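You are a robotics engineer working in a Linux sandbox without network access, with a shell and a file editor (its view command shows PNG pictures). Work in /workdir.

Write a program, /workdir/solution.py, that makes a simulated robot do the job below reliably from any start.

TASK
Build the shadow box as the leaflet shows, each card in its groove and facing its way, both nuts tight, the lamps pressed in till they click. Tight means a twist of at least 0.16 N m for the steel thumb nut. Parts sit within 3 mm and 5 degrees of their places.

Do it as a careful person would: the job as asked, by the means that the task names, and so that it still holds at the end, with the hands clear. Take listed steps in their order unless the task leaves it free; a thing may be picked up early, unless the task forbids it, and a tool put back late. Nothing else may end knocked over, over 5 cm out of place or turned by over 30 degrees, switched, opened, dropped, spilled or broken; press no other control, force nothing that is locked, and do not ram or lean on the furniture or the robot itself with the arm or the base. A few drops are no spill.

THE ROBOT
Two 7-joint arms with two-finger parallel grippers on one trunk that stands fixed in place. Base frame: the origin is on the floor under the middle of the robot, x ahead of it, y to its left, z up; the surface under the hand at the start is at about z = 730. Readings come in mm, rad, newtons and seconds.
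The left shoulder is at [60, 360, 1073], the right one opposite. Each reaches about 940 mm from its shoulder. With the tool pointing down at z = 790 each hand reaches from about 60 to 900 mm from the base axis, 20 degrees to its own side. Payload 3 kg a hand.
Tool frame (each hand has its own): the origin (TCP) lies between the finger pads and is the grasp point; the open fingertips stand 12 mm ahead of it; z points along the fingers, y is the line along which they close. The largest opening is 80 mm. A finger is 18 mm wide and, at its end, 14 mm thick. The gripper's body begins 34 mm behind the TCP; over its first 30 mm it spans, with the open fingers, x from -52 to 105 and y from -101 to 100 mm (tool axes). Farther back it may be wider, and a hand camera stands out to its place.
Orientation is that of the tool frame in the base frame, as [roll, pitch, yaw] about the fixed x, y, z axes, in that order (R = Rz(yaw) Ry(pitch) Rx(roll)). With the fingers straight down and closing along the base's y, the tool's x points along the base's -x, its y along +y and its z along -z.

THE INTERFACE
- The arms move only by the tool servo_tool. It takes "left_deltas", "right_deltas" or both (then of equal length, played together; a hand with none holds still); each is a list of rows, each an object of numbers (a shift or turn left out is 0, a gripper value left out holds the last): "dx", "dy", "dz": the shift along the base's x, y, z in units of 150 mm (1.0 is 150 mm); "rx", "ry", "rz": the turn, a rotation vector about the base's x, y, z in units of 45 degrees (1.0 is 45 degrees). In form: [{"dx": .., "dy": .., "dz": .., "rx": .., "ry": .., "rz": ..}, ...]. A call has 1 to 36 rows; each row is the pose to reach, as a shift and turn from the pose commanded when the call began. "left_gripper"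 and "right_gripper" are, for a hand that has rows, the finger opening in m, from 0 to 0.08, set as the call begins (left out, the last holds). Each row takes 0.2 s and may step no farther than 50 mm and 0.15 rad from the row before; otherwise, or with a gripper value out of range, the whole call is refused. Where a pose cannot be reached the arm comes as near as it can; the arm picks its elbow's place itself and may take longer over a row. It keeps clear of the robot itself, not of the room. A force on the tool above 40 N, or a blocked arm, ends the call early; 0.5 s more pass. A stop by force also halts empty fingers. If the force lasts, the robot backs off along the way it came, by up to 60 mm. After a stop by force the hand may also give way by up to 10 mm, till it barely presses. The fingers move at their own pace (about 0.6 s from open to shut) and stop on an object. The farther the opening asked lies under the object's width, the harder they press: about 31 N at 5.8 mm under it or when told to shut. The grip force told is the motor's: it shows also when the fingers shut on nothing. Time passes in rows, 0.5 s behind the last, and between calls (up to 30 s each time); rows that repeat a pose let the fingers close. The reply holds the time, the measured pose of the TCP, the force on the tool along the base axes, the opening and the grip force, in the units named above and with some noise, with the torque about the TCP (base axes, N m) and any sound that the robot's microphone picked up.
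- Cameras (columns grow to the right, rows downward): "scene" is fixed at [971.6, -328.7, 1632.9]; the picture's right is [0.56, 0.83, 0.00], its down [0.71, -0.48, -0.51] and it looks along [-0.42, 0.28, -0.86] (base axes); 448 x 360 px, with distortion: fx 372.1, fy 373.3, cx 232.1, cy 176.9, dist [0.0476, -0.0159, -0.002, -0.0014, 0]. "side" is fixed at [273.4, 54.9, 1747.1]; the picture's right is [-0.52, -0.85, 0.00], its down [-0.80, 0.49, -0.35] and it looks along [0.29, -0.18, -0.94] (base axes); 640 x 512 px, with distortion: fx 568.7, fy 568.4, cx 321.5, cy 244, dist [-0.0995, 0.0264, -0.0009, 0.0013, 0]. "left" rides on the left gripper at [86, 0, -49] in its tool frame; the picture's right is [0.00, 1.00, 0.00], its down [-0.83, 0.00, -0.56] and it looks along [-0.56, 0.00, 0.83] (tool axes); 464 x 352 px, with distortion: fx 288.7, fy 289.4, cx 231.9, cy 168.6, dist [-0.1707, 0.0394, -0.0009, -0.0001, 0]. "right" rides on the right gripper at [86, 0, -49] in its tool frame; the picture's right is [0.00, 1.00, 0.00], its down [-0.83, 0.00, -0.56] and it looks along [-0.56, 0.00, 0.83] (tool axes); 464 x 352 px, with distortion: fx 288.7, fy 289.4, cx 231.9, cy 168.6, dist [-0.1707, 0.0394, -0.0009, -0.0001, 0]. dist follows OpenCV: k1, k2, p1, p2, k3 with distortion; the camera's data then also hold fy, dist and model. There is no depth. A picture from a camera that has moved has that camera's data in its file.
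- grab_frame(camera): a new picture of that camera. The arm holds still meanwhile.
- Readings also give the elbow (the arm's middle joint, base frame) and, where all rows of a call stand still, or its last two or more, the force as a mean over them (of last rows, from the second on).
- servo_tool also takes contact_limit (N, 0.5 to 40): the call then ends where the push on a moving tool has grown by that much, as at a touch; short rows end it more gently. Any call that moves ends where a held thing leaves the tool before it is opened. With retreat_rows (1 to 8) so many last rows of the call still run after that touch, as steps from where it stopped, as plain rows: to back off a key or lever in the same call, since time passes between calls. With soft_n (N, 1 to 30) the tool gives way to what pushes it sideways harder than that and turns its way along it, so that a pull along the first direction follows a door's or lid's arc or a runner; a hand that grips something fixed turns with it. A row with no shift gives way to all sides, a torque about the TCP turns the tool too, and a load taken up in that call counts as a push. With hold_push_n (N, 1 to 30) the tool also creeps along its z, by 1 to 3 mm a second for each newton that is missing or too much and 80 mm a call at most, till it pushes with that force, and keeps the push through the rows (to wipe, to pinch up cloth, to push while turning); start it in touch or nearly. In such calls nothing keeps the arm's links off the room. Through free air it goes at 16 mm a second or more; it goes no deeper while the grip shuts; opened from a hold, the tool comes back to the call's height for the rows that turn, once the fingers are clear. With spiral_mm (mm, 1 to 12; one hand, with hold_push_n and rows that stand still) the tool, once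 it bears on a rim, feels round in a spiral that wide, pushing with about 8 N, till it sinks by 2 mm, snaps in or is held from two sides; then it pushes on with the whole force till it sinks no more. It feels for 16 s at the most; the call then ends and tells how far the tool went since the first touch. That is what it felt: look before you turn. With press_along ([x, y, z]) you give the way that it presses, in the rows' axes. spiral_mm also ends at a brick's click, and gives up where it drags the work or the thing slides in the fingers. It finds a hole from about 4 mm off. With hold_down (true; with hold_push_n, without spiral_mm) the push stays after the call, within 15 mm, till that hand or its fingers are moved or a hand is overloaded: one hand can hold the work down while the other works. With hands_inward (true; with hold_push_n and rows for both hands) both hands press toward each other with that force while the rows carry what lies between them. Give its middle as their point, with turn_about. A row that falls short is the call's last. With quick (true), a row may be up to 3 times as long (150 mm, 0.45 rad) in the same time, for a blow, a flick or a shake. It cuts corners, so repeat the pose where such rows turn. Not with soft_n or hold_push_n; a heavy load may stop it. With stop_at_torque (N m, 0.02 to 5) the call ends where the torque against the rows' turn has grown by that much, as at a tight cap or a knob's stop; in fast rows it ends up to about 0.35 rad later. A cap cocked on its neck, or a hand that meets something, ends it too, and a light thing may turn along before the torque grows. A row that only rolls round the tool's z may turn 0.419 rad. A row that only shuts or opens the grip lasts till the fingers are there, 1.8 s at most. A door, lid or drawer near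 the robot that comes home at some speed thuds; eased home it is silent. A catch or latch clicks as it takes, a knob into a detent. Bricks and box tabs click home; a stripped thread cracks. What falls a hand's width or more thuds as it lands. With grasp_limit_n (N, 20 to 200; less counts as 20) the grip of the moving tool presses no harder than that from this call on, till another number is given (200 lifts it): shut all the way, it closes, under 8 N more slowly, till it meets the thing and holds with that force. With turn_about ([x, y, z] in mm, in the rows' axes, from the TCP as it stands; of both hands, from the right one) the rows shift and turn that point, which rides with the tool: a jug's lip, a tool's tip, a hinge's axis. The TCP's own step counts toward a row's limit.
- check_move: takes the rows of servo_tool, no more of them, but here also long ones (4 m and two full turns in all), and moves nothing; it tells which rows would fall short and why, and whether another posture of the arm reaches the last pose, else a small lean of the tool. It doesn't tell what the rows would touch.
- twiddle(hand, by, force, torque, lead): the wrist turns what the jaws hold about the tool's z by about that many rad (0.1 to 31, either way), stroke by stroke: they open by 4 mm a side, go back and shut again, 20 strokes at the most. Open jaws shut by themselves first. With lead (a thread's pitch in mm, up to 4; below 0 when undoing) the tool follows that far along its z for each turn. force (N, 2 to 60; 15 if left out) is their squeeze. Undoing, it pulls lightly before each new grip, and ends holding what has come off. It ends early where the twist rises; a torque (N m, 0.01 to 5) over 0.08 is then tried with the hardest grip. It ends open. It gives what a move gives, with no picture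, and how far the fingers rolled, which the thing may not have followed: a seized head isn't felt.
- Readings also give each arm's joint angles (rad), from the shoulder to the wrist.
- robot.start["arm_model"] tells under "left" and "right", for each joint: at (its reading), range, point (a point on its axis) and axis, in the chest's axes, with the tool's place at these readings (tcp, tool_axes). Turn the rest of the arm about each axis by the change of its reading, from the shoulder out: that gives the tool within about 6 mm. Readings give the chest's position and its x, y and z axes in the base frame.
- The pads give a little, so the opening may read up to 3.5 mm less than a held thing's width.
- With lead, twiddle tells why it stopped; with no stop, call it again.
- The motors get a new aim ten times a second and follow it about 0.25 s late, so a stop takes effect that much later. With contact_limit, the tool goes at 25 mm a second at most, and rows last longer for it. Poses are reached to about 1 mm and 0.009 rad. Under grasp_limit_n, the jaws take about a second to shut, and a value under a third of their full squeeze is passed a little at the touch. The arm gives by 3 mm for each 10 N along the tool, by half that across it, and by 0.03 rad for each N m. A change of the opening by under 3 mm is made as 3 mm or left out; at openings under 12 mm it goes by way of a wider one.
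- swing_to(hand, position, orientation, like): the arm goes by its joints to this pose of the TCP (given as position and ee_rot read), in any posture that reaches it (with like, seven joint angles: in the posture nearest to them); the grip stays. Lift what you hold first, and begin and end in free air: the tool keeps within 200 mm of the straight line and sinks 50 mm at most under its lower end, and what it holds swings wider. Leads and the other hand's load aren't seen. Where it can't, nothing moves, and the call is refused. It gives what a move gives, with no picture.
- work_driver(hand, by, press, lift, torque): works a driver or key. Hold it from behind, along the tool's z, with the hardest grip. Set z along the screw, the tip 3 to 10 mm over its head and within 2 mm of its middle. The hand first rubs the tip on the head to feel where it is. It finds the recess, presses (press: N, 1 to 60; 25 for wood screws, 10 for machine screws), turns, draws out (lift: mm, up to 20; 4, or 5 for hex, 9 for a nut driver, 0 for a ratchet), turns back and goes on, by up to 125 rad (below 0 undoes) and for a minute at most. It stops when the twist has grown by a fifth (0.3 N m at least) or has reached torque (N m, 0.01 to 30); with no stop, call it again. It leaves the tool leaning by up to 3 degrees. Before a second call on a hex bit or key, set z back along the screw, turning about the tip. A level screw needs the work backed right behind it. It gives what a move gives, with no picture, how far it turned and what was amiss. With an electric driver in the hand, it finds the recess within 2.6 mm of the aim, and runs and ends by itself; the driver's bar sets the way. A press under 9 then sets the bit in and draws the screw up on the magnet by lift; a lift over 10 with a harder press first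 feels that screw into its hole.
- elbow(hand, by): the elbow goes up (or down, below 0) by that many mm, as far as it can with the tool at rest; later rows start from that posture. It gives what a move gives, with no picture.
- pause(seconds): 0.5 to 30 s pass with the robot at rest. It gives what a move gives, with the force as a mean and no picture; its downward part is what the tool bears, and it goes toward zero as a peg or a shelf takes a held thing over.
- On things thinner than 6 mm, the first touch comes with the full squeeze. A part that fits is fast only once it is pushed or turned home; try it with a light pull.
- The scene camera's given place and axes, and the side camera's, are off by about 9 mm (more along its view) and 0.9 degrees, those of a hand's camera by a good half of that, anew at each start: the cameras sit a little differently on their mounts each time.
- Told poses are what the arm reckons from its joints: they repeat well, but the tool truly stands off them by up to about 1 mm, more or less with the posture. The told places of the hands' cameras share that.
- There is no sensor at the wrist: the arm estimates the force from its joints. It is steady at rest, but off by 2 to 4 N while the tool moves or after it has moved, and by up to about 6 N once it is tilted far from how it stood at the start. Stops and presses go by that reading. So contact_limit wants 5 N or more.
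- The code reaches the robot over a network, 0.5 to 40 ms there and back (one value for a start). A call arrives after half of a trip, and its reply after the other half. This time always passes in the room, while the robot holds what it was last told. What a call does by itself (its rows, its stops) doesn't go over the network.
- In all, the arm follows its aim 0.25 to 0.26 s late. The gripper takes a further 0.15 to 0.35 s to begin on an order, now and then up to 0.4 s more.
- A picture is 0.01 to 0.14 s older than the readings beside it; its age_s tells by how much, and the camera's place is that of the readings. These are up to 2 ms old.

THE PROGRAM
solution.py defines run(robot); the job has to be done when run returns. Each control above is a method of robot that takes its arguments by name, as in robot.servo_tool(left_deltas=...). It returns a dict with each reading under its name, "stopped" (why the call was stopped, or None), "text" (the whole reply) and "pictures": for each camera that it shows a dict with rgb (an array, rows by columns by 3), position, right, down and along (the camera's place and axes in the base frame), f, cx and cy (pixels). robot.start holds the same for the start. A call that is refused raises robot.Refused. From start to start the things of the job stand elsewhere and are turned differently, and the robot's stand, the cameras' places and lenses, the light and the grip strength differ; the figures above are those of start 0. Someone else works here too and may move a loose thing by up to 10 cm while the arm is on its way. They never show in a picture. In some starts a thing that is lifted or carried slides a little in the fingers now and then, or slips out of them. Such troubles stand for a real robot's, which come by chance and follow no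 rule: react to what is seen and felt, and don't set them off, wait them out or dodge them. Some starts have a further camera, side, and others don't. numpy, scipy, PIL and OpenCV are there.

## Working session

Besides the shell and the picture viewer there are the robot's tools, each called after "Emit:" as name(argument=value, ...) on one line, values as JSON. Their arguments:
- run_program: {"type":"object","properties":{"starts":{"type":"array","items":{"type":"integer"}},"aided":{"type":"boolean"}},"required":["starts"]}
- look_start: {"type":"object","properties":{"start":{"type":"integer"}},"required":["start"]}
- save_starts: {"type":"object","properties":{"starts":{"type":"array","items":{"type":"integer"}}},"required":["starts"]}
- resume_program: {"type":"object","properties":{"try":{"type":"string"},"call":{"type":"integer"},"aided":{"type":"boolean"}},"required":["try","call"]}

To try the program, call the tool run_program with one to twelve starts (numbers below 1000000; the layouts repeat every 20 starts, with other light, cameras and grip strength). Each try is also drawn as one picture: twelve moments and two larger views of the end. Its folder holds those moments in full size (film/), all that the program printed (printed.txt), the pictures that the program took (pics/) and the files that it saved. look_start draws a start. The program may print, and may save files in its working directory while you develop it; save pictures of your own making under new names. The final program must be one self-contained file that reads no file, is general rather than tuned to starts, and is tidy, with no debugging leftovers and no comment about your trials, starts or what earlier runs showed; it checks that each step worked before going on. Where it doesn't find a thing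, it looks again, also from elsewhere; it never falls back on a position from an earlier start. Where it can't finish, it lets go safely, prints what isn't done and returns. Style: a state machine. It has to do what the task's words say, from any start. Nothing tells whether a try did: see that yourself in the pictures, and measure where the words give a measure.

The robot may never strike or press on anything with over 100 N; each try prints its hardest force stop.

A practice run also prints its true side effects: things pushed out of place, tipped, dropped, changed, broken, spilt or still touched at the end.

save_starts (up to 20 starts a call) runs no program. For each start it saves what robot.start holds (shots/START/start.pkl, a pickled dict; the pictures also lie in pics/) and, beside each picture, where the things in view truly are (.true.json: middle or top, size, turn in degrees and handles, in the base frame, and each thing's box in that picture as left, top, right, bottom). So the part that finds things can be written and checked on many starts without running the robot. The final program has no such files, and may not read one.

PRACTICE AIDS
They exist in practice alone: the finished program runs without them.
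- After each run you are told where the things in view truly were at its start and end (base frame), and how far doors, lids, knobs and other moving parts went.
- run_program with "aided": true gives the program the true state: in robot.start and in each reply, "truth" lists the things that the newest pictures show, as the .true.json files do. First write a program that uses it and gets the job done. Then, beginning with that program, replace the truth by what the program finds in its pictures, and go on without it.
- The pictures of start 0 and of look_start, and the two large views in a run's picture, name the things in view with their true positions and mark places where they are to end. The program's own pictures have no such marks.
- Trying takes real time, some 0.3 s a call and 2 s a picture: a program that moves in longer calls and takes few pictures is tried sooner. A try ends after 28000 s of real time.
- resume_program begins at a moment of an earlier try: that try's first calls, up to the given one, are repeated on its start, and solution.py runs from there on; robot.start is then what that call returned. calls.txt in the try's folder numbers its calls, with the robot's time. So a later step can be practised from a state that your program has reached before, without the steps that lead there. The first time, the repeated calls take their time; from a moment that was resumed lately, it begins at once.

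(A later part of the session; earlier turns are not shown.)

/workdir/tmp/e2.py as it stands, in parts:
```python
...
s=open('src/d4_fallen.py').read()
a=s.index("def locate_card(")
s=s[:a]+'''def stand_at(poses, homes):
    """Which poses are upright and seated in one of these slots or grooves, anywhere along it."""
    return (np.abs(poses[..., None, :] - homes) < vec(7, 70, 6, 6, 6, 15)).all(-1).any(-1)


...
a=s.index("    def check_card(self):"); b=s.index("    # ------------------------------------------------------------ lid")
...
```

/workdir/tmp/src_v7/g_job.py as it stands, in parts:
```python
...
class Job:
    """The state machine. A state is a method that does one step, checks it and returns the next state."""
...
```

Emit:
run_program(starts=[284,285,286,287,288,289,290,291], aided=false)

```text
start 284: the program ran to its end; ended at 1271 s after 583 calls; force stops 0; side effects: none; picture: runs/038_start284/film.png
truly, at the start (base frame, mm): clear pane middle [575.0, 210.0, 789.0], turned -90.0 degrees; white scene card middle [467.0, 210.0, 789.0], turned -90.0 degrees; red scene card middle [395.0, 210.0, 789.0], turned -90.0 degrees; green scene card middle [611.0, 210.0, 789.0], turned -90.0 degrees; teal scene card middle [503.0, 210.0, 789.0], turned -90.0 degrees; grey scene card middle [431.0, 210.0, 789.0], turned -90.0 degrees; gold scene card middle [539.0, 210.0, 789.0], turned -90.0 degrees; blue scene card middle [647.0, 210.0, 789.0], turned -90.0 degrees; shadow box lid middle [598.0, -220.0, 751.0], turned -90.0 degrees; steel thumb nut middle [414.0, -45.0, 745.0], turned 57.0 degrees; push-in lamp middle [437.0, 4.0, 750.0], turned 88.0 degrees; steel thumb nut middle [489.0, -191.0, 745.0], turned -130.0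 degrees; push-in lamp middle [369.0, -261.0, 750.0], turned 129.0 degrees; shadow box case middle [538.0, -5.0, 803.0], turned -90.0 degrees; shadow box project board middle [627.0, -5.0, 749.0], turned -90.0 degrees; shadow box leaflet middle [806.0, -5.0, 872.0], turned -90.0 degrees
truly, at the end (base frame, mm): clear pane middle [475.0, -5.0, 799.0], turned -91.0 degrees; white scene card middle [489.0, -4.0, 799.0], turned -91.0 degrees; red scene card middle [503.0, -5.0, 799.0], turned -91.0 degrees; green scene card middle [518.0, -4.0, 799.0], turned -91.0 degrees; teal scene card middle [531.0, -5.0, 799.0], turned -91.0 degrees; grey scene card middle [546.0, -5.0, 799.0], turned -91.0 degrees; gold scene card middle [559.0, -5.0, 799.0], turned -91.0 degrees; blue scene card middle [574.0, -4.0, 799.0], turned -91.0 degrees; shadow box lid middle [539.0, -5.0, 862.0], turned -91.0 degrees; steel thumb nut middle [538.0, 72.0, 862.0], turned 140.0 degrees; push-in lamp middle [595.0, 29.0, 856.0], turned -73.0 degrees; steel thumb nut middle [536.0, -81.0, 862.0], turned -179.0 degrees; push-in lamp middle [594.0, -41.0, 856.0], turned -72.0 degrees; folded green t-shirt middle [517.0, -518.0, 744.0], turned -91.0 degrees; gift tray middle [517.0, -495.0, 742.0], turned -90.0 degrees; red peg stamp middle [704.0, -521.0, 758.0], turned -90.0 degrees
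The blue card is in place.
insert_card: the card sticks in its groove
take_card: the right arm stopped: stopped in row 3 (right hand): the held thing left the tool; the commanded pose is now the measured one
The gold card is in place.
The grey card is in place.
The teal card is in place.
The green card is in place.
The red card is in place.
The white card is in place.
The pane is in place.
The lid is in place.
move_part: the right arm stopped: stopped in row 15 (right hand): the held thing left the tool; the commanded pose is now the measured one
The right nut is in place.
take_part: no nut can be taken
The left nut is in place.
The left lamp is in place.
The right lamp is in place.
The shadow box is built.

start 285: the program ran to its end; ended at 1257 s after 564 calls; force stops 1, the hardest at 40 N; side effects: none; picture: runs/038_start285/film.png
truly, at the start (base frame, mm): clear pane middle [575.0, 260.0, 789.0], turned -90.0 degrees; white scene card middle [467.0, 260.0, 789.0], turned -90.0 degrees; red scene card middle [395.0, 260.0, 789.0], turned -90.0 degrees; green scene card middle [611.0, 260.0, 789.0], turned -90.0 degrees; teal scene card middle [503.0, 260.0, 789.0], turned -90.0 degrees; grey scene card middle [431.0, 260.0, 789.0], turned -90.0 degrees; gold scene card middle [539.0, 260.0, 789.0], turned -90.0 degrees; blue scene card middle [647.0, 260.0, 789.0], turned -90.0 degrees; shadow box lid middle [598.0, -170.0, 751.0], turned -90.0 degrees; steel thumb nut middle [407.0, -56.0, 745.0], turned 66.0 degrees; push-in lamp middle [683.0, 2.0, 750.0], turned 31.0 degrees; steel thumb nut middle [368.0, -159.0, 745.0], turned -46.0 degrees; push-in lamp middle [470.0, -95.0, 750.0], turned -18.0 degrees; shadow box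 case middle [538.0, 45.0, 803.0], turned -90.0 degrees; orange peg stamp middle [704.0, -312.0, 758.0], turned -90.0 degrees; green peg stamp middle [704.0, -365.0, 758.0], turned -90.0 degrees
truly, at the end (base frame, mm): clear pane middle [474.0, 45.0, 799.0], turned -90.0 degrees; white scene card middle [489.0, 46.0, 799.0], turned -90.0 degrees; red scene card middle [503.0, 46.0, 799.0], turned -90.0 degrees; green scene card middle [517.0, 46.0, 799.0], turned -90.0 degrees; teal scene card middle [531.0, 46.0, 799.0], turned -90.0 degrees; grey scene card middle [545.0, 46.0, 799.0], turned -90.0 degrees; gold scene card middle [559.0, 47.0, 799.0], turned -90.0 degrees; blue scene card middle [573.0, 47.0, 799.0], turned -90.0 degrees; shadow box lid middle [537.0, 46.0, 862.0], turned -90.0 degrees; steel thumb nut middle [536.0, 122.0, 862.0], turned 93.0 degrees; push-in lamp middle [592.0, 11.0, 856.0], turned -11.0 degrees; steel thumb nut middle [537.0, -31.0, 862.0], turned -56.0 degrees; push-in lamp middle [592.0, 81.0, 856.0], turned -63.0 degrees; folded green t-shirt middle [518.0, -468.0, 744.0], turned -91.0 degrees; gift tray middle [517.0, -445.0, 742.0], turned -90.0 degrees; blue peg stamp middle [704.0, -524.0, 758.0], turned -90.0 degrees
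The blue card is in place.
The gold card is in place.
The grey card is in place.
The teal card is in place.
The green card is in place.
insert_card: the right arm stopped: stopped in row 9 (right hand): the held thing left the tool; the commanded pose is now the measured one
The red card is in place.
The white card is in place.
take_card: the left arm stopped: stopped in row 3 (left hand): the held thing left the tool; the commanded pose is now the measured one
The pane is in place.
The lid is in place.
The right nut is in place.
The left nut is in place.
The left lamp is in place.
take_part: the lamp is not where it was
The right lamp is in place.
The shadow box is built.

start 286: the program ran to its end; ended at 1009 s after 401 calls; force stops 1, the hardest at 40 N; side effects: none; picture: runs/038_start286/film.png
truly, at the start (base frame, mm): clear pane middle [525.0, 210.0, 789.0], turned -90.0 degrees; white scene card middle [417.0, 210.0, 789.0], turned -90.0 degrees; red scene card middle [345.0, 210.0, 789.0], turned -90.0 degrees; green scene card middle [561.0, 210.0, 789.0], turned -90.0 degrees; teal scene card middle [453.0, 210.0, 789.0], turned -90.0 degrees; grey scene card middle [381.0, 210.0, 789.0], turned -90.0 degrees; gold scene card middle [489.0, 210.0, 789.0], turned -90.0 degrees; blue scene card middle [597.0, 210.0, 789.0], turned -90.0 degrees; shadow box lid middle [548.0, -220.0, 751.0], turned -90.0 degrees; steel thumb nut middle [346.0, -220.0, 745.0], turned -21.0 degrees; push-in lamp middle [380.0, 52.0, 750.0], turned -137.0 degrees; steel thumb nut middle [605.0, -106.0, 745.0], turned 63.0 degrees; push-in lamp middle [428.0, -227.0, 750.0], turned 134.0 degrees; orange peg stamp middle [654.0, -362.0,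 758.0], turned -90.0 degrees; green peg stamp middle [654.0, -415.0, 758.0], turned -90.0 degrees; shadow box case middle [488.0, -5.0, 803.0], turned -90.0 degrees
truly, at the end (base frame, mm): clear pane middle [425.0, -3.0, 799.0], turned -91.0 degrees; white scene card middle [439.0, -4.0, 799.0], turned -91.0 degrees; red scene card middle [453.0, -5.0, 799.0], turned -91.0 degrees; green scene card middle [467.0, -4.0, 799.0], turned -91.0 degrees; teal scene card middle [481.0, -4.0, 799.0], turned -91.0 degrees; grey scene card middle [495.0, -5.0, 799.0], turned -91.0 degrees; gold scene card middle [509.0, -5.0, 799.0], turned -91.0 degrees; blue scene card middle [523.0, -5.0, 799.0], turned -91.0 degrees; shadow box lid middle [487.0, -4.0, 862.0], turned -91.0 degrees; steel thumb nut middle [486.0, -81.0, 862.0], turned 82.0 degrees; push-in lamp middle [542.0, -40.0, 856.0], turned -75.0 degrees; steel thumb nut middle [488.0, 72.0, 862.0], turned 126.0 degrees; push-in lamp middle [543.0, 30.0, 856.0], turned -43.0 degrees; folded green t-shirt middle [468.0, -518.0, 744.0], turned -91.0 degrees; gift tray middle [467.0, -495.0, 742.0], turned -90.0 degrees; red peg stamp middle [654.0, -521.0, 758.0], turned -90.0 degrees
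The blue card is in place.
The gold card is in place.
The grey card is in place.
The teal card is in place.
The green card is in place.
The red card is in place.
The white card is in place.
The pane is in place.
The lid is in place.
take_part: the right arm stopped: stopped in row 3 (right hand): the held thing left the tool; the commanded pose is now the measured one
The right nut is in place.
The left nut is in place.
The left lamp is in place.
The right lamp is in place.
The shadow box is built.

start 287: the program ran to its end; ended at 988 s after 390 calls; force stops 0; side effects: none; picture: runs/038_start287/film.png
truly, at the start (base frame, mm): clear pane middle [575.0, 210.0, 789.0], turned -90.0 degrees; white scene card middle [467.0, 210.0, 789.0], turned -90.0 degrees; red scene card middle [395.0, 210.0, 789.0], turned -90.0 degrees; green scene card middle [611.0, 210.0, 789.0], turned -90.0 degrees; teal scene card middle [503.0, 210.0, 789.0], turned -90.0 degrees; grey scene card middle [431.0, 210.0, 789.0], turned -90.0 degrees; gold scene card middle [539.0, 210.0, 789.0], turned -90.0 degrees; blue scene card middle [647.0, 210.0, 789.0], turned -90.0 degrees; shadow box lid middle [598.0, -220.0, 751.0], turned -90.0 degrees; steel thumb nut middle [420.0, 25.0, 745.0], turned 174.0 degrees; push-in lamp middle [425.0, -193.0, 750.0], turned -106.0 degrees; steel thumb nut middle [387.0, -257.0, 745.0], turned 58.0 degrees; push-in lamp middle [384.0, -206.0, 750.0], turned -113.0 degrees; shadow box case middle [538.0, -5.0, 803.0], turned -90.0 degrees; shadow box leaflet middle [806.0, -5.0, 872.0], turned -90.0 degrees; orange peg stamp middle [704.0, -362.0, 758.0], turned -90.0 degrees
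truly, at the end (base frame, mm): clear pane middle [475.0, -4.0, 799.0], turned -91.0 degrees; white scene card middle [490.0, -3.0, 799.0], turned -91.0 degrees; red scene card middle [503.0, -5.0, 799.0], turned -90.0 degrees; green scene card middle [517.0, -5.0, 799.0], turned -90.0 degrees; teal scene card middle [532.0, -5.0, 799.0], turned -91.0 degrees; grey scene card middle [545.0, -5.0, 799.0], turned -91.0 degrees; gold scene card middle [559.0, -5.0, 799.0], turned -91.0 degrees; blue scene card middle [573.0, -6.0, 799.0], turned -91.0 degrees; shadow box lid middle [539.0, -5.0, 862.0], turned -91.0 degrees; steel thumb nut middle [538.0, 72.0, 862.0], turned -88.0 degrees; push-in lamp middle [594.0, 29.0, 856.0], turned -67.0 degrees; steel thumb nut middle [537.0, -81.0, 862.0], turned 24.0 degrees; push-in lamp middle [593.0, -41.0, 856.0], turned -72.0 degrees; folded green t-shirt middle [518.0, -518.0, 744.0], turned -91.0 degrees; gift tray middle [517.0, -495.0, 742.0], turned -90.0 degrees; red peg stamp middle [704.0, -521.0, 758.0], turned -90.0 degrees
The blue card is in place.
The gold card is in place.
The grey card is in place.
The teal card is in place.
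The green card is in place.
The red card is in place.
The white card is in place.
The pane is in place.
The lid is in place.
The right nut is in place.
take_part: the nut is not where it was
The left nut is in place.
The left lamp is in place.
The right lamp is in place.
The shadow box is built.

start 288: the program ran to its end; ended at 1069 s after 436 calls; force stops 0; side effects: none; picture: runs/038_start288/film.png
truly, at the start (base frame, mm): clear pane middle [475.0, 310.0, 789.0], turned -90.0 degrees; white scene card middle [367.0, 310.0, 789.0], turned -90.0 degrees; red scene card middle [295.0, 310.0, 789.0], turned -90.0 degrees; green scene card middle [511.0, 310.0, 789.0], turned -90.0 degrees; teal scene card middle [403.0, 310.0, 789.0], turned -90.0 degrees; grey scene card middle [331.0, 310.0, 789.0], turned -90.0 degrees; gold scene card middle [439.0, 310.0, 789.0], turned -90.0 degrees; blue scene card middle [547.0, 310.0, 789.0], turned -90.0 degrees; shadow box lid middle [498.0, -120.0, 751.0], turned -90.0 degrees; steel thumb nut middle [331.0, -9.0, 745.0], turned 174.0 degrees; push-in lamp middle [394.0, -37.0, 750.0], turned -59.0 degrees; steel thumb nut middle [280.0, 99.0, 745.0], turned -169.0 degrees; push-in lamp middle [300.0, -166.0, 750.0], turned 102.0 degrees; shadow box leaflet middle [706.0, 95.0, 872.0], turned -90.0 degrees; shadow box case middle [438.0, 95.0, 803.0], turned -90.0 degrees; shadow box project board middle [527.0, 95.0, 749.0], turned -90.0 degrees
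truly, at the end (base frame, mm): clear pane middle [375.0, 97.0, 799.0], turned -90.0 degrees; white scene card middle [389.0, 96.0, 799.0], turned -90.0 degrees; red scene card middle [403.0, 96.0, 799.0], turned -90.0 degrees; green scene card middle [417.0, 95.0, 799.0], turned -90.0 degrees; teal scene card middle [431.0, 95.0, 799.0], turned -90.0 degrees; grey scene card middle [445.0, 96.0, 799.0], turned -90.0 degrees; gold scene card middle [459.0, 96.0, 799.0], turned -90.0 degrees; blue scene card middle [473.0, 96.0, 799.0], turned -90.0 degrees; shadow box lid middle [437.0, 96.0, 862.0], turned -90.0 degrees; steel thumb nut middle [438.0, 172.0, 862.0], turned -53.0 degrees; push-in lamp middle [492.0, 61.0, 856.0], turned -57.0 degrees; steel thumb nut middle [437.0, 19.0, 862.0], turned -136.0 degrees; push-in lamp middle [493.0, 131.0, 856.0], turned -76.0 degrees; folded green t-shirt middle [418.0, -418.0, 744.0], turned -91.0 degrees; yellow peg stamp middle [604.0, -527.0, 758.0], turned -90.0 degrees; blue peg stamp middle [604.0, -474.0, 758.0], turned -90.0 degrees
The blue card is in place.
The gold card is in place.
take_card: the right arm stopped: stopped in row 3 (right hand): the held thing left the tool; the commanded pose is now the measured one
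The grey card is in place.
The teal card is in place.
The green card is in place.
The red card is in place.
The white card is in place.
The pane is in place.
The lid is in place.
The right nut is in place.
The left nut is in place.
The left lamp is in place.
The right lamp is in place.
The shadow box is built.

start 289: the program ran to its end; ended at 1025 s after 410 calls; force stops 0; side effects: none; picture: runs/038_start289/film.png
truly, at the start (base frame, mm): clear pane middle [575.0, 260.0, 789.0], turned -90.0 degrees; white scene card middle [467.0, 260.0, 789.0], turned -90.0 degrees; red scene card middle [395.0, 260.0, 789.0], turned -90.0 degrees; green scene card middle [611.0, 260.0, 789.0], turned -90.0 degrees; teal scene card middle [503.0, 260.0, 789.0], turned -90.0 degrees; grey scene card middle [431.0, 260.0, 789.0], turned -90.0 degrees; gold scene card middle [539.0, 260.0, 789.0], turned -90.0 degrees; blue scene card middle [647.0, 260.0, 789.0], turned -90.0 degrees; shadow box lid middle [580.0, -194.0, 751.0], turned -4.0 degrees; steel thumb nut middle [425.0, -75.0, 745.0], turned -9.0 degrees; push-in lamp middle [369.0, 139.0, 750.0], turned -78.0 degrees; steel thumb nut middle [601.0, -76.0, 745.0], turned 52.0 degrees; push-in lamp middle [380.0, -94.0, 750.0], turned -119.0 degrees; orange peg stamp middle [704.0, -312.0, 758.0], turned -90.0 degrees; shadow box leaflet middle [806.0, 45.0, 872.0], turned -90.0 degrees; shadow box case middle [538.0, 45.0, 803.0], turned -90.0 degrees
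truly, at the end (base frame, mm): clear pane middle [475.0, 46.0, 799.0], turned -90.0 degrees; white scene card middle [489.0, 46.0, 799.0], turned -90.0 degrees; red scene card middle [503.0, 45.0, 799.0], turned -90.0 degrees; green scene card middle [517.0, 45.0, 799.0], turned -90.0 degrees; teal scene card middle [531.0, 46.0, 799.0], turned -90.0 degrees; grey scene card middle [545.0, 46.0, 799.0], turned -90.0 degrees; gold scene card middle [559.0, 45.0, 799.0], turned -91.0 degrees; blue scene card middle [573.0, 45.0, 799.0], turned -90.0 degrees; shadow box lid middle [538.0, 44.0, 862.0], turned -90.0 degrees; steel thumb nut middle [537.0, -31.0, 862.0], turned 37.0 degrees; push-in lamp middle [593.0, 79.0, 856.0], turned -69.0 degrees; steel thumb nut middle [538.0, 122.0, 862.0], turned 149.0 degrees; push-in lamp middle [593.0, 9.0, 856.0], turned -72.0 degrees; folded green t-shirt middle [518.0, -468.0, 744.0], turned -91.0 degrees; gift tray middle [517.0, -445.0, 742.0], turned -90.0 degrees; blue peg stamp middle [704.0, -524.0, 758.0], turned -90.0 degrees
The blue card is in place.
The gold card is in place.
The grey card is in place.
The teal card is in place.
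The green card is in place.
The red card is in place.
The white card is in place.
The pane is in place.
take_lid: the fingers met something on their way down
The lid is in place.
The right nut is in place.
The left nut is in place.
The left lamp is in place.
The right lamp is in place.
The shadow box is built.

start 290: the program ran to its end; ended at 1155 s after 400 calls; force stops 0; side effects: none; picture: runs/038_start290/film.png
truly, at the start (base frame, mm): clear pane middle [525.0, 160.0, 789.0], turned -90.0 degrees; white scene card middle [417.0, 160.0, 789.0], turned -90.0 degrees; red scene card middle [345.0, 160.0, 789.0], turned -90.0 degrees; green scene card middle [561.0, 160.0, 789.0], turned -90.0 degrees; teal scene card middle [453.0, 160.0, 789.0], turned -90.0 degrees; grey scene card middle [381.0, 160.0, 789.0], turned -90.0 degrees; gold scene card middle [489.0, 160.0, 789.0], turned -90.0 degrees; blue scene card middle [597.0, 160.0, 789.0], turned -90.0 degrees; shadow box lid middle [545.0, -287.0, 751.0], turned 97.0 degrees; steel thumb nut middle [378.0, -139.0, 745.0], turned 111.0 degrees; push-in lamp middle [416.0, -242.0, 750.0], turned 110.0 degrees; steel thumb nut middle [433.0, -170.0, 745.0], turned 152.0 degrees; push-in lamp middle [353.0, -34.0, 750.0], turned -154.0 degrees; shadow box case middle [488.0, -55.0, 803.0], turned -90.0 degrees; shadow box leaflet middle [756.0, -55.0, 872.0], turned -90.0 degrees; shadow box project board middle [577.0, -55.0, 749.0], turned -90.0 degrees
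truly, at the end (base frame, mm): clear pane middle [426.0, -55.0, 799.0], turned -91.0 degrees; white scene card middle [439.0, -55.0, 799.0], turned -90.0 degrees; red scene card middle [453.0, -54.0, 799.0], turned -90.0 degrees; green scene card middle [468.0, -54.0, 799.0], turned -90.0 degrees; teal scene card middle [481.0, -54.0, 799.0], turned -91.0 degrees; grey scene card middle [496.0, -55.0, 799.0], turned -91.0 degrees; gold scene card middle [510.0, -55.0, 799.0], turned -91.0 degrees; blue scene card middle [524.0, -55.0, 799.0], turned -91.0 degrees; shadow box lid middle [488.0, -56.0, 862.0], turned -91.0 degrees; steel thumb nut middle [487.0, -132.0, 862.0], turned 116.0 degrees; push-in lamp middle [544.0, -22.0, 856.0], turned -91.0 degrees; steel thumb nut middle [488.0, 21.0, 862.0], turned -143.0 degrees; push-in lamp middle [543.0, -92.0, 856.0], turned -75.0 degrees; folded green t-shirt middle [467.0, -568.0, 744.0], turned -91.0 degrees; gift tray middle [467.0, -545.0, 742.0], turned -90.0 degrees; purple peg stamp middle [654.0, -518.0, 758.0], turned -90.0 degrees
The blue card is in place.
The gold card is in place.
The grey card is in place.
The teal card is in place.
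The green card is in place.
The red card is in place.
The white card is in place.
The pane is in place.
The lid is in place.
The right nut is in place.
The left nut is in place.
The left lamp is in place.
The right lamp is in place.
The shadow box is built.

start 291: the program ran to its end; ended at 1132 s after 489 calls; force stops 0; side effects: none; picture: runs/038_start291/film.png
truly, at the start (base frame, mm): clear pane middle [525.0, 110.0, 789.0], turned -90.0 degrees; white scene card middle [417.0, 110.0, 789.0], turned -90.0 degrees; red scene card middle [345.0, 110.0, 789.0], turned -90.0 degrees; green scene card middle [561.0, 110.0, 789.0], turned -90.0 degrees; teal scene card middle [453.0, 110.0, 789.0], turned -90.0 degrees; grey scene card middle [381.0, 110.0, 789.0], turned -90.0 degrees; gold scene card middle [489.0, 110.0, 789.0], turned -90.0 degrees; blue scene card middle [597.0, 110.0, 789.0], turned -90.0 degrees; shadow box lid middle [548.0, -320.0, 751.0], turned -90.0 degrees; steel thumb nut middle [619.0, -158.0, 745.0], turned 79.0 degrees; push-in lamp middle [327.0, -300.0, 750.0], turned -87.0 degrees; steel thumb nut middle [371.0, -22.0, 745.0], turned -178.0 degrees; push-in lamp middle [424.0, -293.0, 750.0], turned 175.0 degrees; shadow box case middle [488.0, -105.0, 803.0], turned -90.0 degrees; shadow box leaflet middle [756.0, -105.0, 872.0], turned -90.0 degrees; orange peg stamp middle [654.0, -462.0, 758.0], turned -90.0 degrees
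truly, at the end (base frame, mm): clear pane middle [425.0, -104.0, 799.0], turned -91.0 degrees; white scene card middle [439.0, -104.0, 799.0], turned -91.0 degrees; red scene card middle [453.0, -104.0, 799.0], turned -91.0 degrees; green scene card middle [467.0, -105.0, 799.0], turned -91.0 degrees; teal scene card middle [481.0, -105.0, 799.0], turned -91.0 degrees; grey scene card middle [495.0, -105.0, 799.0], turned -91.0 degrees; gold scene card middle [509.0, -105.0, 799.0], turned -91.0 degrees; blue scene card middle [522.0, -104.0, 799.0], turned -91.0 degrees; shadow box lid middle [487.0, -105.0, 862.0], turned -91.0 degrees; steel thumb nut middle [488.0, -28.0, 862.0], turned 33.0 degrees; push-in lamp middle [543.0, -71.0, 856.0], turned -60.0 degrees; steel thumb nut middle [486.0, -181.0, 862.0], turned -133.0 degrees; push-in lamp middle [542.0, -141.0, 856.0], turned -71.0 degrees; gift tray middle [467.0, -595.0, 742.0], turned -90.0 degrees; folded green t-shirt middle [468.0, -618.0, 744.0], turned -91.0 degrees; green peg stamp middle [654.0, -515.0, 758.0], turned -90.0 degrees
rake: the right arm stopped: stopped in row 3 (right hand): the held thing left the tool; the commanded pose is now the measured one
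The blue card is in place.
The gold card is in place.
The grey card is in place.
The teal card is in place.
The green card is in place.
The red card is in place.
The white card is in place.
The pane is in place.
The lid is in place.
The right nut is in place.
The left nut is in place.
The left lamp is in place.
The right lamp is in place.
The shadow box is built.
```

```bash
cd /workdir && ls runs/038_start285 && for s in 037_start281 038_start285 038_start286; do echo "== $s"; grep -n -i -E "force|stop" runs/$s/calls.txt | cut -c1-260 | head -20; done; echo; head -5 runs/038_start286/calls.txt | cut -c1-260; tail -60 runs/038_start286/calls.txt | cut -c1-220
```

```text
calls.txt
film
film.png
pics
printed.txt
solution.py
== 037_start281
== 038_start285
== 038_start286

1 3.1 s servo_tool
2 6.0 s servo_tool
3 9.8 s servo_tool
4 9.9 s grab_frame
5 12.4 s servo_tool
342 878.3 s servo_tool
343 879.6 s servo_tool
344 884.0 s servo_tool
345 887.3 s servo_tool
346 889.8 s servo_tool
347 892.7 s servo_tool
348 894.2 s servo_tool
349 895.1 s servo_tool
350 898.5 s servo_tool
351 901.6 s servo_tool
352 902.9 s servo_tool
353 906.4 s servo_tool
354 907.1 s servo_tool
355 907.8 s servo_tool
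356 910.8 s servo_tool
357 910.8 s grab_frame
358 913.9 s servo_tool
359 913.9 s grab_frame
360 920.0 s servo_tool
361 921.9 s servo_tool
362 923.6 s servo_tool
363 925.4 s servo_tool
364 926.5 s servo_tool
365 927.8 s servo_tool
366 933.6 s servo_tool
367 935.9 s servo_tool
368 937.8 s servo_tool
369 939.1 s servo_tool
370 942.7 s servo_tool
371 942.7 s grab_frame
372 946.7 s servo_tool
373 948.4 s servo_tool
374 950.1 s servo_tool
375 951.3 s servo_tool
376 952.6 s servo_tool
377 956.1 s servo_tool
378 958.5 s servo_tool
379 960.2 s servo_tool
380 961.5 s servo_tool
381 964.5 s servo_tool
382 964.5 s grab_frame
383 970.0 s servo_tool
384 972.5 s servo_tool
385 973.6 s elbow
386 975.4 s servo_tool
387 977.1 s servo_tool
388 978.2 s servo_tool
389 979.5 s servo_tool
390 983.8 s servo_tool
391 987.1 s servo_tool
392 989.8 s servo_tool
393 991.5 s servo_tool
394 992.5 s servo_tool
395 995.8 s servo_tool
396 998.9 s servo_tool
397 1000.2 s servo_tool
398 1003.7 s servo_tool
399 1004.6 s servo_tool
400 1005.3 s servo_tool
401 1008.6 s servo_tool
```

View /workdir/runs/038_start285/film.png

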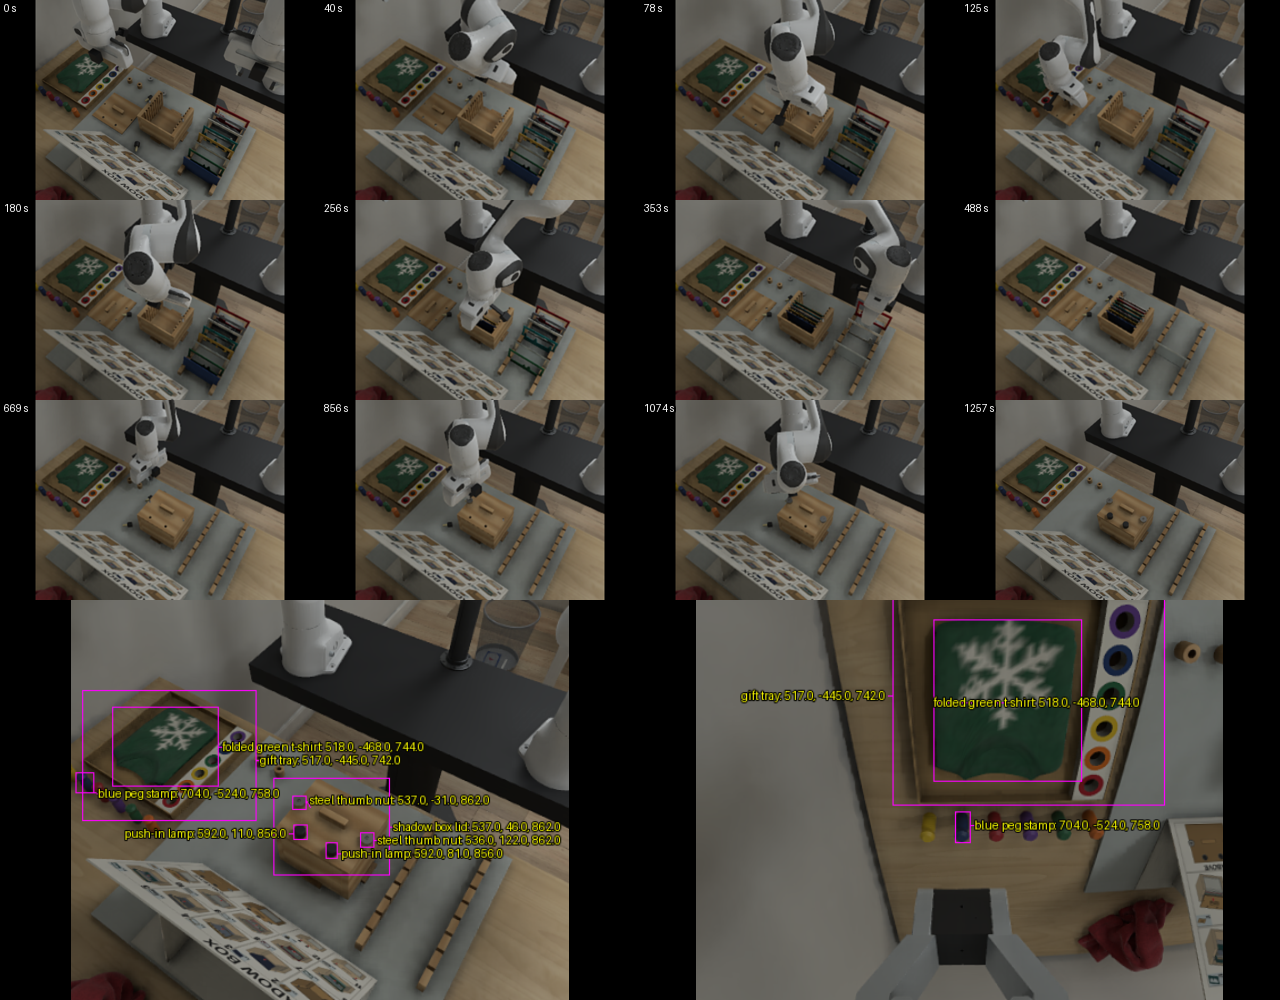

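```bash
cd /workdir && cat mk.sh && ls src dev && grep -n -E "stopped|contact_limit|hold_push_n|def (go|move|servo|play|touch)" solution.py | cut -c1-170
```

```text
#!/bin/bash
# mk.sh [extra files]: builds solution.py from src/ (plus practice files)
cd /workdir; cat src/*.py "$@" > solution.py; python3 -c "import ast;ast.parse(open('solution.py').read())" && python3 -B -c "import solution" && wc -l solution.py
dev:
base0.py
data.py
edit.py
ev.py
ex1.py
ex2.py
ex3.py
ex4.py
ex5.py
ex6.py
ex7.py
ex8.py
ex9.py
ex_cards.py
ex_drop.py
ex_flip.py
ex_groove.py
ex_mix.py
ex_skew.py
ex_stick.py
fake.py
lint.py
off.py
pics.py
res.py
show.py
spy.py
stop1.py
tr.py
vis.py
watch.py

src:
a_head.py
b_motion.py
c_view.py
d1_case.py
d2_parts.py
d3_cards.py
d4_fallen.py
e_space.py
f_grasp.py
g_job.py
114:    def moved(self, x, y, z, yaw):
193:    def goal(self):
230:        stopped, reached = self.reply['stopped'], self._measured()
232:        self.aim = reached if stopped or miss > 1.5 else poses[-1]
233:        if not stopped and miss > 5 and 'out of reach' in self.reply['text']:
235:        return stopped
238:        """Goes through the waypoints in straight lines; returns why it stopped, or None."""
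250:            stopped = self._servo(poses[:count], grip, **options)
251:            if stopped:
252:                return stopped
256:    def move(self, *waypoints, **options):
258:        stopped = self.try_move(*waypoints, **options)
259:        if not stopped and np.linalg.norm((self.goal - waypoints[-1])[:3]) > 1.5:
260:            stopped = self.try_move(waypoints[-1], **options)
261:        if stopped:
262:            raise Trouble(f'the {self.side} arm stopped: {stopped}')
277:    def touch(self, pose, force=7.0, step=3.0):
279:        stopped = self.try_move(pose, step=step, contact_limit=force)
280:        if stopped and 'force' not in stopped:
281:            raise Trouble(f'the {self.side} arm stopped: {stopped}')
282:        return bool(stopped)
295:        stopped = self._servo([self.aim] * rows, hold_push_n=force, **options)
297:        return stopped
303:        return self.reply['stopped']
1298:    def go(self, arm, pose, grip=None):
1490:    def move_lid(self):
1732:    def move_part(self):
1774:            stopped = arm.twiddle(by=31, force=15, torque=NUT_TORQUE, lead=1)
1775:            if stopped:
1777:        if 'torque asked for' not in (stopped or ''):
1778:            raise Trouble(f'the nut does not get tight: {stopped}')
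```

```bash
cd /workdir && sed -n 185,320p solution.py; cat dev/spy.py; sed -n 1700,1822p solution.py
```

```text
        by_joints = np.degrees(np.arctan2(away[1], away[0]) - self.linkage.sense * self.read('joint angles')[6])
        return make_pose(pose[:3], by_joints + wrap(pose[3] - by_joints), *pose[4:])

    @property
    def pose(self):
        return self.frame.pose_inward(self._measured())

    @property
    def goal(self):
        return self.frame.pose_inward(self.aim)

    @property
    def width(self):
        return float(self.read('width'))

    def middle_yaw(self, pose):
        """The yaw at which the wrist stands in the middle of its range."""
        away = self.frame.outward(pose[:3])[:2] - self.linkage.shoulder[:2]
        bearing = np.arctan2(away[1], away[0]) - self.linkage.sense * self.linkage.limits[6].mean()
        return np.degrees(bearing) - self.frame.yaw

    def unwound(self, pose):
        middle = self.middle_yaw(pose)
        return make_pose(pose[:3], middle + wrap(pose[3] - middle), *pose[4:])

    def joints(self, pose):
        return self.linkage.solve(self.frame.pose_outward(pose))

    def ease(self, *poses):
        return min(self.linkage.margin(self.joints(pose)) for pose in poses)

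    def _rows(self, poses):
        back = attitude(self.aim).T
        keys = 'dx', 'dy', 'dz', 'rx', 'ry', 'rz'
        return [dict(zip(keys, np.r_[(pose[:3] - self.aim[:3]) / 150,
                                     Rotation.from_matrix(attitude(pose) @ back).as_rotvec() / (np.pi / 4)].tolist()))
                for pose in poses]

    def _servo(self, poses, grip=None, **options):
        """One call of the servo; returns why it ended early, or None."""
        options[f'{self.side}_deltas'] = self._rows(poses)
        if grip is not None:
            options[f'{self.side}_gripper'] = float(grip) / 1000
        self.reply = self.robot.servo_tool(**options)
        self.sounds += str(self.reply.get('heard') or '')
        stopped, reached = self.reply['stopped'], self._measured()
        miss = max(np.linalg.norm((reached - poses[-1])[:3]), 2 * np.abs(reached - poses[-1])[3:].max())
        self.aim = reached if stopped or miss > 1.5 else poses[-1]
        if not stopped and miss > 5 and 'out of reach' in self.reply['text']:
            raise OutOfReach(f'the {self.side} arm does not reach its goal')
        return stopped

    def try_move(self, *waypoints, step=45.0, grip=None, **options):
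        """Goes through the waypoints in straight lines; returns why it stopped, or None."""
        poses, last = [], self.aim
        for pose in map(self.frame.pose_outward, waypoints):
            change = pose - last
            if poses and np.abs(change).max() < 0.01:
                continue
            count = int(np.ceil(max(np.linalg.norm(change[:3]) / step, np.linalg.norm(change[3:]) / 7.5, 1)))
            poses += [last + change * k / count for k in range(1, count + 1)] + [pose]
            last = pose
        poses.pop()
        while poses:
            count = sum(1 for _ in itertools.takewhile(lambda p: np.abs(p - self.aim)[3:].sum() < 165, poses[:36]))
            stopped = self._servo(poses[:count], grip, **options)
            if stopped:
                return stopped
            poses = poses[count:]
        return None

    def move(self, *waypoints, **options):
        """Goes through free air; the last waypoint is aimed at once more if the hand ends beside it."""
        stopped = self.try_move(*waypoints, **options)
        if not stopped and np.linalg.norm((self.goal - waypoints[-1])[:3]) > 1.5:
            stopped = self.try_move(waypoints[-1], **options)
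        if stopped:
            raise Trouble(f'the {self.side} arm stopped: {stopped}')

    def raise_elbow(self):
        """Brings the elbow back above the arm's line where it has swung aside."""
        joints = self.linkage.solve(self.aim)
        if joints is not None:
            sag = self.linkage.forward(joints)[2][3, 2] - self.read('elbow')[2]
            if sag > 12:
                self.reply = self.robot.elbow(hand=self.side, by=float(sag))

        """Opens or shuts the fingers on the spot; returns the opening reached."""
        self._servo([self.aim] * 4, opening)
        return self.width

    def touch(self, pose, force=7.0, step=3.0):
        """Goes slowly toward a pose; returns whether it met something on the way."""
        stopped = self.try_move(pose, step=step, contact_limit=force)
        if stopped and 'force' not in stopped:
            raise Trouble(f'the {self.side} arm stopped: {stopped}')
        return bool(stopped)

    def blocked(self, pose, force=7.0, step=3.0):
        """Like touch; but the force reading is unsteady, so a stop counts only when it comes again at that place."""
        stops = []
        while self.touch(pose, force, step):
            stops.append(self.pose[:3])
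            if len(stops) > 2 or (len(stops) == 2 and np.linalg.norm(stops[1] - stops[0]) < 2):
                return True
        return False

    def press(self, force, rows=6, **options):
        """Pushes on the spot with a set force."""
        stopped = self._servo([self.aim] * rows, hold_push_n=force, **options)
        self.aim = self._measured()
        return stopped

    def twiddle(self, **options):
        """Turns what stands between the fingers; returns why it ended early, or None."""
        self.reply = self.robot.twiddle(hand=self.side, **options)
        self.aim = self._measured()
        return self.reply['stopped']

    def picture(self):
        picture = self.robot.grab_frame(camera=self.side)['pictures'][self.side]
        return View(picture, self.width, self.frame, self.mount_error)


# ---------------------------------------------------------------- pictures

def box_corners(x, y, z):
    return np.array(list(itertools.product(x, y, z)), float)


def warmth(rgb):
    """High on wood, low on the grey board, whatever the brightness."""
    return (rgb[..., 0] - rgb[..., 2]) / (rgb.sum(-1) + 15)



# ---------------------------------------------------------------- practice only
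import pickle
np.set_printoptions(precision=1,suppress=True,linewidth=170)
class Spy:
    def __init__(s,r):
        s.r=r; s.start=r.start; s.Refused=r.Refused; s.last=r.start; s.n=0; s.things={}; s.shots=[]; s.tag=''; s.note(r.start)
    def note(s,o):
        if 'clock' in o: s.last=o
        seen={}
        for t in o.get('truth') or []: seen.setdefault(t['name'],[]).append(t)
        for n,ts in seen.items():
            old=s.things.get(n,[])
            if ('nut' in n or 'lamp' in n) and len(ts)==1 and old:
                far=max(old,key=lambda t:np.linalg.norm(np.array(t['centre'])-ts[0]['centre']))
                if np.linalg.norm(np.array(far['centre'])-ts[0]['centre'])>15: ts=ts+[far]
            s.things[n]=ts
    def find(s,name): return [t for n,ts in s.things.items() if name in n for t in ts]
    def save(s): pickle.dump(s.shots,open('shots.pkl','wb'))
    def __getattr__(s,k):
        if k=='log': raise AttributeError(k)
        f=getattr(s.r,k)
        def g(**a):
            o=f(**a); s.n+=1; s.note(o)
            if k=='grab_frame': s.shots.append(dict(name=s.tag,n=s.n,cam=a['camera'],pic=o['pictures'][a['camera']],truth=o.get('truth'),read={k:v for k,v in s.last.items() if k not in('pictures','truth')}))
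            if k!='grab_frame' and hasattr(s,'log'):
                h='left' if 'left_deltas' in a or a.get('hand')=='left' else 'right'
                s.log.write(f"      {s.n} {k[:5]} {h[0]} t{o['clock']} {o[h+'_position']} w{o[h+'_width']} F{o[h+'_contact_force']} {o.get('heard') or ''} {o['stopped'] or ''}\n")
            if o.get('heard'): print('HEARD',s.n,o['clock'],o['heard'])
            return o
        return g
def st(arm,tag=''):
    print(tag,'#',arm.robot.n,'t',arm.reply['clock'],arm.pose,'F',arm.read('contact_force'),'T',np.round(arm.read('torque'),3).tolist(),'w',arm.width,'g',arm.read('grip_force'),'|',arm.reply['stopped'])
def snap(arm,tag,cam=None):
    arm.robot.tag=tag; return arm.robot.grab_frame(camera=cam or arm.side)
def tell(robot,frame,name):
    print('   ',name,[(frame.inward(t['centre']),t['tilt'],t['yaw']) for t in robot.find(name)])
def run(robot):
    robot=Spy(robot)
    try: go(robot)
    finally: robot.save()
        self.take(grasp)
        self.failed_grasps.clear()
        if not for_the_box:
            return self.move_part
        return self.start_nut if self.part.kind == 'nut' else self.insert_lamp

    def lies_upside_down(self, grasp):
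        """Feels beside a nut's hub for its wide head, which lies lower where the hub points up."""
        arm = grasp.arm
        self.go(arm, raised(grasp.pose, 30), grip=19)
        if not arm.blocked(grasp.pose, 7, 1):
            raise Trouble('the nut is not where it was')
        head_top = arm.pose[2] - 12
        arm.move(raised(grasp.pose, 30))
        return head_top < 11.6

    def turn_nut(self):
        """Turns a nut over in two steps. Between them it stands on its rim, with the fingers beside it."""
        arm = self.right
        first, release, second = plan_turn_over(arm, self.part, self.solids(self.part))
        self.take(first)
        self.go(arm, raised(release.pose, 20))
        self.lower(release.pose, vec(0, 0, 0), 8, 3)
        arm.set_grip(release.opening)
        self.held = second
        arm.move(raised(release.pose, 2), raised(second.pose, 2), second.pose)
        arm.set_grip(0)
        arm.move(raised(second.pose, 5), raised(release.pose, 5))
        self.lower(release.pose, vec(0, 0, 0), 8, 3)
        self.lift_clear()
        return self.survey

    def move_part(self):
        release, part = plan_set_down(self.held, self.part, self.right, self.solids())
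        if release is None:
            raise Trouble(f'there is no free place for the {self.part.kind}')
        self.set_down(release)
        self.parts.insert(0, part)
        return self.take_part

    def start_nut(self):
        """Sets the nut on the stud's tip, feeling for it where need be, and leaves the fingers round it."""
        arm, on_tip = self.right, self.over_case(STUDS[self.to_do[0]], STUD_TOP + LOW_GRIP)
        self.go(arm, raised(on_tip, 10))
        arm.touch(raised(on_tip, -9), 6, 2)
        sank = arm.pose[2] > on_tip[2] - 4 and 'sank' in (arm.press(8, spiral_mm=4) or '')
        self.check_hold()
        if arm.pose[2] > on_tip[2] + (2 if sank else -4):
            raise Trouble('the nut does not go onto the stud')
        arm.set_grip(self.held.opening)
        self.held = None
        arm.move(raised(on_tip, -5), step=3)
        return self.tighten_nut

    def check_stud(self):
        """Feels whether there is a nut on the stud."""
        arm, stud = self.right, STUDS[self.to_do[0]]
        top = self.feel_top(stud, NUT_TOP) or NUT_TOP
        arm.move(self.over_case(stud, top + 16))
        arm.set_grip(37)
        width = 0 if arm.blocked(self.over_case(stud, top + 3)) else arm.set_grip(0)
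        arm.set_grip(37)
        if width > 20:
            return self.tighten_nut
        self.lift_clear()
        return self.survey

    def tighten_nut(self):
        arm, stud = self.right, STUDS[self.to_do[0]]
        if self.count('tighten') > 2:
            return self.finish
        for _ in range(5):
            if arm.goal[2] < NUT_TOP + 3:
                arm.move(at_height(arm.goal, NUT_TOP + 4))
            stopped = arm.twiddle(by=31, force=15, torque=NUT_TORQUE, lead=1)
            if stopped:
                break
        if 'torque asked for' not in (stopped or ''):
            raise Trouble(f'the nut does not get tight: {stopped}')
        self.lift_clear()
        top = self.feel_top(stud, NUT_TOP)
        if top is None or top > NUT_TOP + 2.5:
            raise Trouble('the nut does not lie on the lid')
        self.done()
        return self.read_sockets

    def insert_lamp(self):
        arm, socket = self.right, self.case.outward([*SOCKETS[self.to_do[0]], LID_TOP])
        entry = plan_lamp_entry(self.held, self.part, socket, self.solids())
        if entry is None:
            raise Trouble('there is no room to put the lamp in')
        self.go(arm, raised(entry.pose, 22))
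        self.check_hold()
        arm.sounds = ''
        arm.touch(entry.pose, 7, 2)
        if arm.pose[2] > entry.pose[2] + 6:
            arm.press(8, spiral_mm=5, press_along=[0, 0, -1])
        if arm.pose[2] > entry.pose[2] + 6:
            raise Trouble('the lamp does not go into its hole')
        self.lift_clear()
        return self.press_lamp

    def press_lamp(self):
        """Presses the lamp in with shut fingers. Where no click is heard, its height over the lid has to tell."""
        arm, socket = self.right, SOCKETS[self.to_do[0]]
        if self.feel_top(socket, LAMP_TOP) is None:
            self.lift_clear()
            return self.survey
        arm.press(LAMP_PUSH, rows=15)
        if 'snap' not in arm.sounds:
            arm.touch(raised(arm.goal, -3), 6, 0.5)
        self.lift_clear()
        if 'snap' not in arm.sounds:
            lamp, lid = self.feel_top(socket, LAMP_TOP), self.feel_top((40, 0), LID_TOP)
            if lamp is None or lid is None or lamp - lid > LAMP_TOP - LID_TOP + 0.5:
                raise Trouble('the lamp does not click home')
        self.done()
        return self.read_sockets if self.to_do else self.finish


def run(robot):
    job = Job(robot)
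    job.run(job.find_case)
```

```bash
cd /workdir && grep -n -E "\.touch\(|\.press\(|try_move\(|\.push\(" solution.py | cut -c1-170; cat dev/watch.py | head -60
```

```text
237:    def try_move(self, *waypoints, step=45.0, grip=None, **options):
258:        stopped = self.try_move(*waypoints, **options)
260:            stopped = self.try_move(waypoints[-1], **options)
279:        stopped = self.try_move(pose, step=step, contact_limit=force)
287:        while self.touch(pose, force, step):
1510:        if arm.touch(stroke[0], 7, 5):
1513:            if arm.touch(pose, 9, 5):
1638:        arm.touch(raised(seated, -4))
1640:            arm.press(10, spiral_mm=4)
1641:            arm.touch(at_height(arm.goal, seated[2] - 4))
1744:        arm.touch(raised(on_tip, -9), 6, 2)
1745:        sank = arm.pose[2] > on_tip[2] - 4 and 'sank' in (arm.press(8, spiral_mm=4) or '')
1794:        arm.touch(entry.pose, 7, 2)
1796:            arm.press(8, spiral_mm=5, press_along=[0, 0, -1])
1808:        arm.press(LAMP_PUSH, rows=15)
1810:            arm.touch(raised(arm.goal, -3), 6, 0.5)
# logs every state, tags pictures, stores the job's state for resuming
def _wrap(name):
    f=getattr(Job,name)
    def g(self):
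        r=self.robot; r.tag=name+'_'+(self.to_do[0].replace(' ','') if self.to_do else '')
        r.states.append(dict(n=r.n,state=name,blob=_dump(self)))
        r.log.write(f"{r.n} t{r.last['clock']:.0f} real{time.time()-T0:.0f} {name} {self.to_do[:1]}\n"); r.log.flush()
        return f(self)
    g.__name__=name; setattr(Job,name,g)
def _dump(j):
    F=lambda f: None if f is None else [*f.origin.tolist(),float(f.yaw)]
    P=lambda p: None if p is None else [p.kind,p.at.tolist(),float(p.yaw)]
    h=j.held
    return dict(arms=[(F(a.frame),a.mount_error.tolist()) for a in j.arms],to_do=list(j.to_do),cards={k:(float(c.x),c.tint.tolist(),float(c.y)) for k,c in (j.cards or {}).items()},card=next((k for k,c in (j.cards or {}).items() if c is j.card),None),
        parts=[P(p) for p in j.parts],lid=F(j.lid),case=F(j.case),at=j.at_work and j.at_work.side,part=P(j.part),
        held=h and [h.arm.side,h.pose.tolist(),h.width,h.opening,h.level,h.overlap])
def _card(n,x,t,y=215.,h=True):
    c=Card(n,x,vec(*t)); c.y=y; return c
def _load(j,b):
    F=lambda f: None if f is None else Frame(*f)
    P=lambda p: None if p is None else Part(p[0],vec(*p[1]),p[2])
    for a,(f,e) in zip(j.arms,b['arms']): a.frame,a.mount_error=F(f),vec(*e)
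    j.to_do=b['to_do']; j.cards={k:_card(k,*v) for k,v in b['cards'].items()}; j.parts=[P(p) for p in b['parts']]
    j.card=j.cards.get(b.get('card'))
    j.lid,j.case,j.part=F(b['lid']),F(b['case']),P(b['part']); j.at_work=b['at'] and getattr(j,b['at'])
    h=b['held']; j.held=h and Grasp(getattr(j,h[0]),vec(*h[1]),*h[2:])
import inspect,time
T0=time.time()
for _n,_f in list(vars(Job).items()):
    if inspect.isfunction(_f) and list(inspect.signature(_f).parameters)==['self'] and _n not in('run','park','holding','check_hold','done','solids_on_board','aim_at_lid','choose','lift','other_bars','locate'): _wrap(_n)
RESUME=None
LOG=[]
def note(*a): LOG[0].write('   > '+' '.join(str(x) for x in a)+'\n'); LOG[0].flush()
_ft=Job.feel_top
def _feel(self,at,e):
    t=_ft(self,at,e); note('top',at,e,t and round(t,2)); return t
Job.feel_top=_feel
_sh=Card.shows
def _shows(self,v,x,y,z):
    note('tint',round(x),round(y,1),z,np.round(tint_gap(band_tints(v,x,y,z),self.tint).astype(float),2).tolist()); return _sh(self,v,x,y,z)
Card.shows=_shows
_tk=Job.grip
def _take(self,g,*a):
    note('take',g.arm.side,g.pose,'w',g.width,'o',g.opening,'room',round(g.room(self.solids(self.lid if g.width==16 else None)),1)); return _tk(self,g,*a)
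Job.grip=_take
_sd=Job.set_down
def _down(self,g):
    note('down',g.pose); return _sd(self,g)
Job.set_down=_down
_fp=find_parts
def find_parts(v,s):
    P=_fp(v,s); note('parts',len(v),[(p.kind,*np.round(p.at[:2],1).tolist(),round(p.yaw),round(float(p.score),2)) for p in P]); return P
_fe=fit_case
def fit_case(*a):
    f=_fe(*a); note('edges',f.frame.origin,round(f.frame.yaw,2),f.mount_error,f.agreeing,round(f.share,2)); return f
_fb=find_board
def find_board(*a):
    f,sc=_fb(*a); note('board',f.origin,f.yaw,round(float(sc),2)); return f,sc
_mc=match_cards
def match_cards(v):
```

```bash
cd /workdir && cat > dev/stoplog.py <<'EOF'


# ---------------------------------------------------------------- practice only
import inspect
class Log:
    def __init__(s,r):
        s.r=r; s.start=r.start; s.Refused=r.Refused; s.n=0; s.f=open('replies.txt','w')
    def __getattr__(s,k):
        f=getattr(s.r,k)
        def g(**a):
            o=f(**a); s.n+=1
            if k!='grab_frame':
                fr=inspect.currentframe().f_back; names=[]
                while fr and len(names)<6: names.append(fr.f_code.co_name); fr=fr.f_back
                h='left' if 'left_deltas' in a or a.get('hand')=='left' else 'right'
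                opts={x:y for x,y in a.items() if 'deltas' not in x}
                s.f.write(f"{s.n} {k} {h} t{o['clock']} {'<'.join(names)} {opts} P{o[h+'_position']} w{o[h+'_width']} F{o[h+'_contact_force']} T{o[h+'_torque']} |{o.get('heard') or ''}| {o['stopped'] or ''}\n"); s.f.flush()
            return o
        return g
def run(robot):
    job=Job(Log(robot)); job.run(job.find_case)
EOF
./mk.sh dev/stoplog.py
```

```text
1843 solution.py
```

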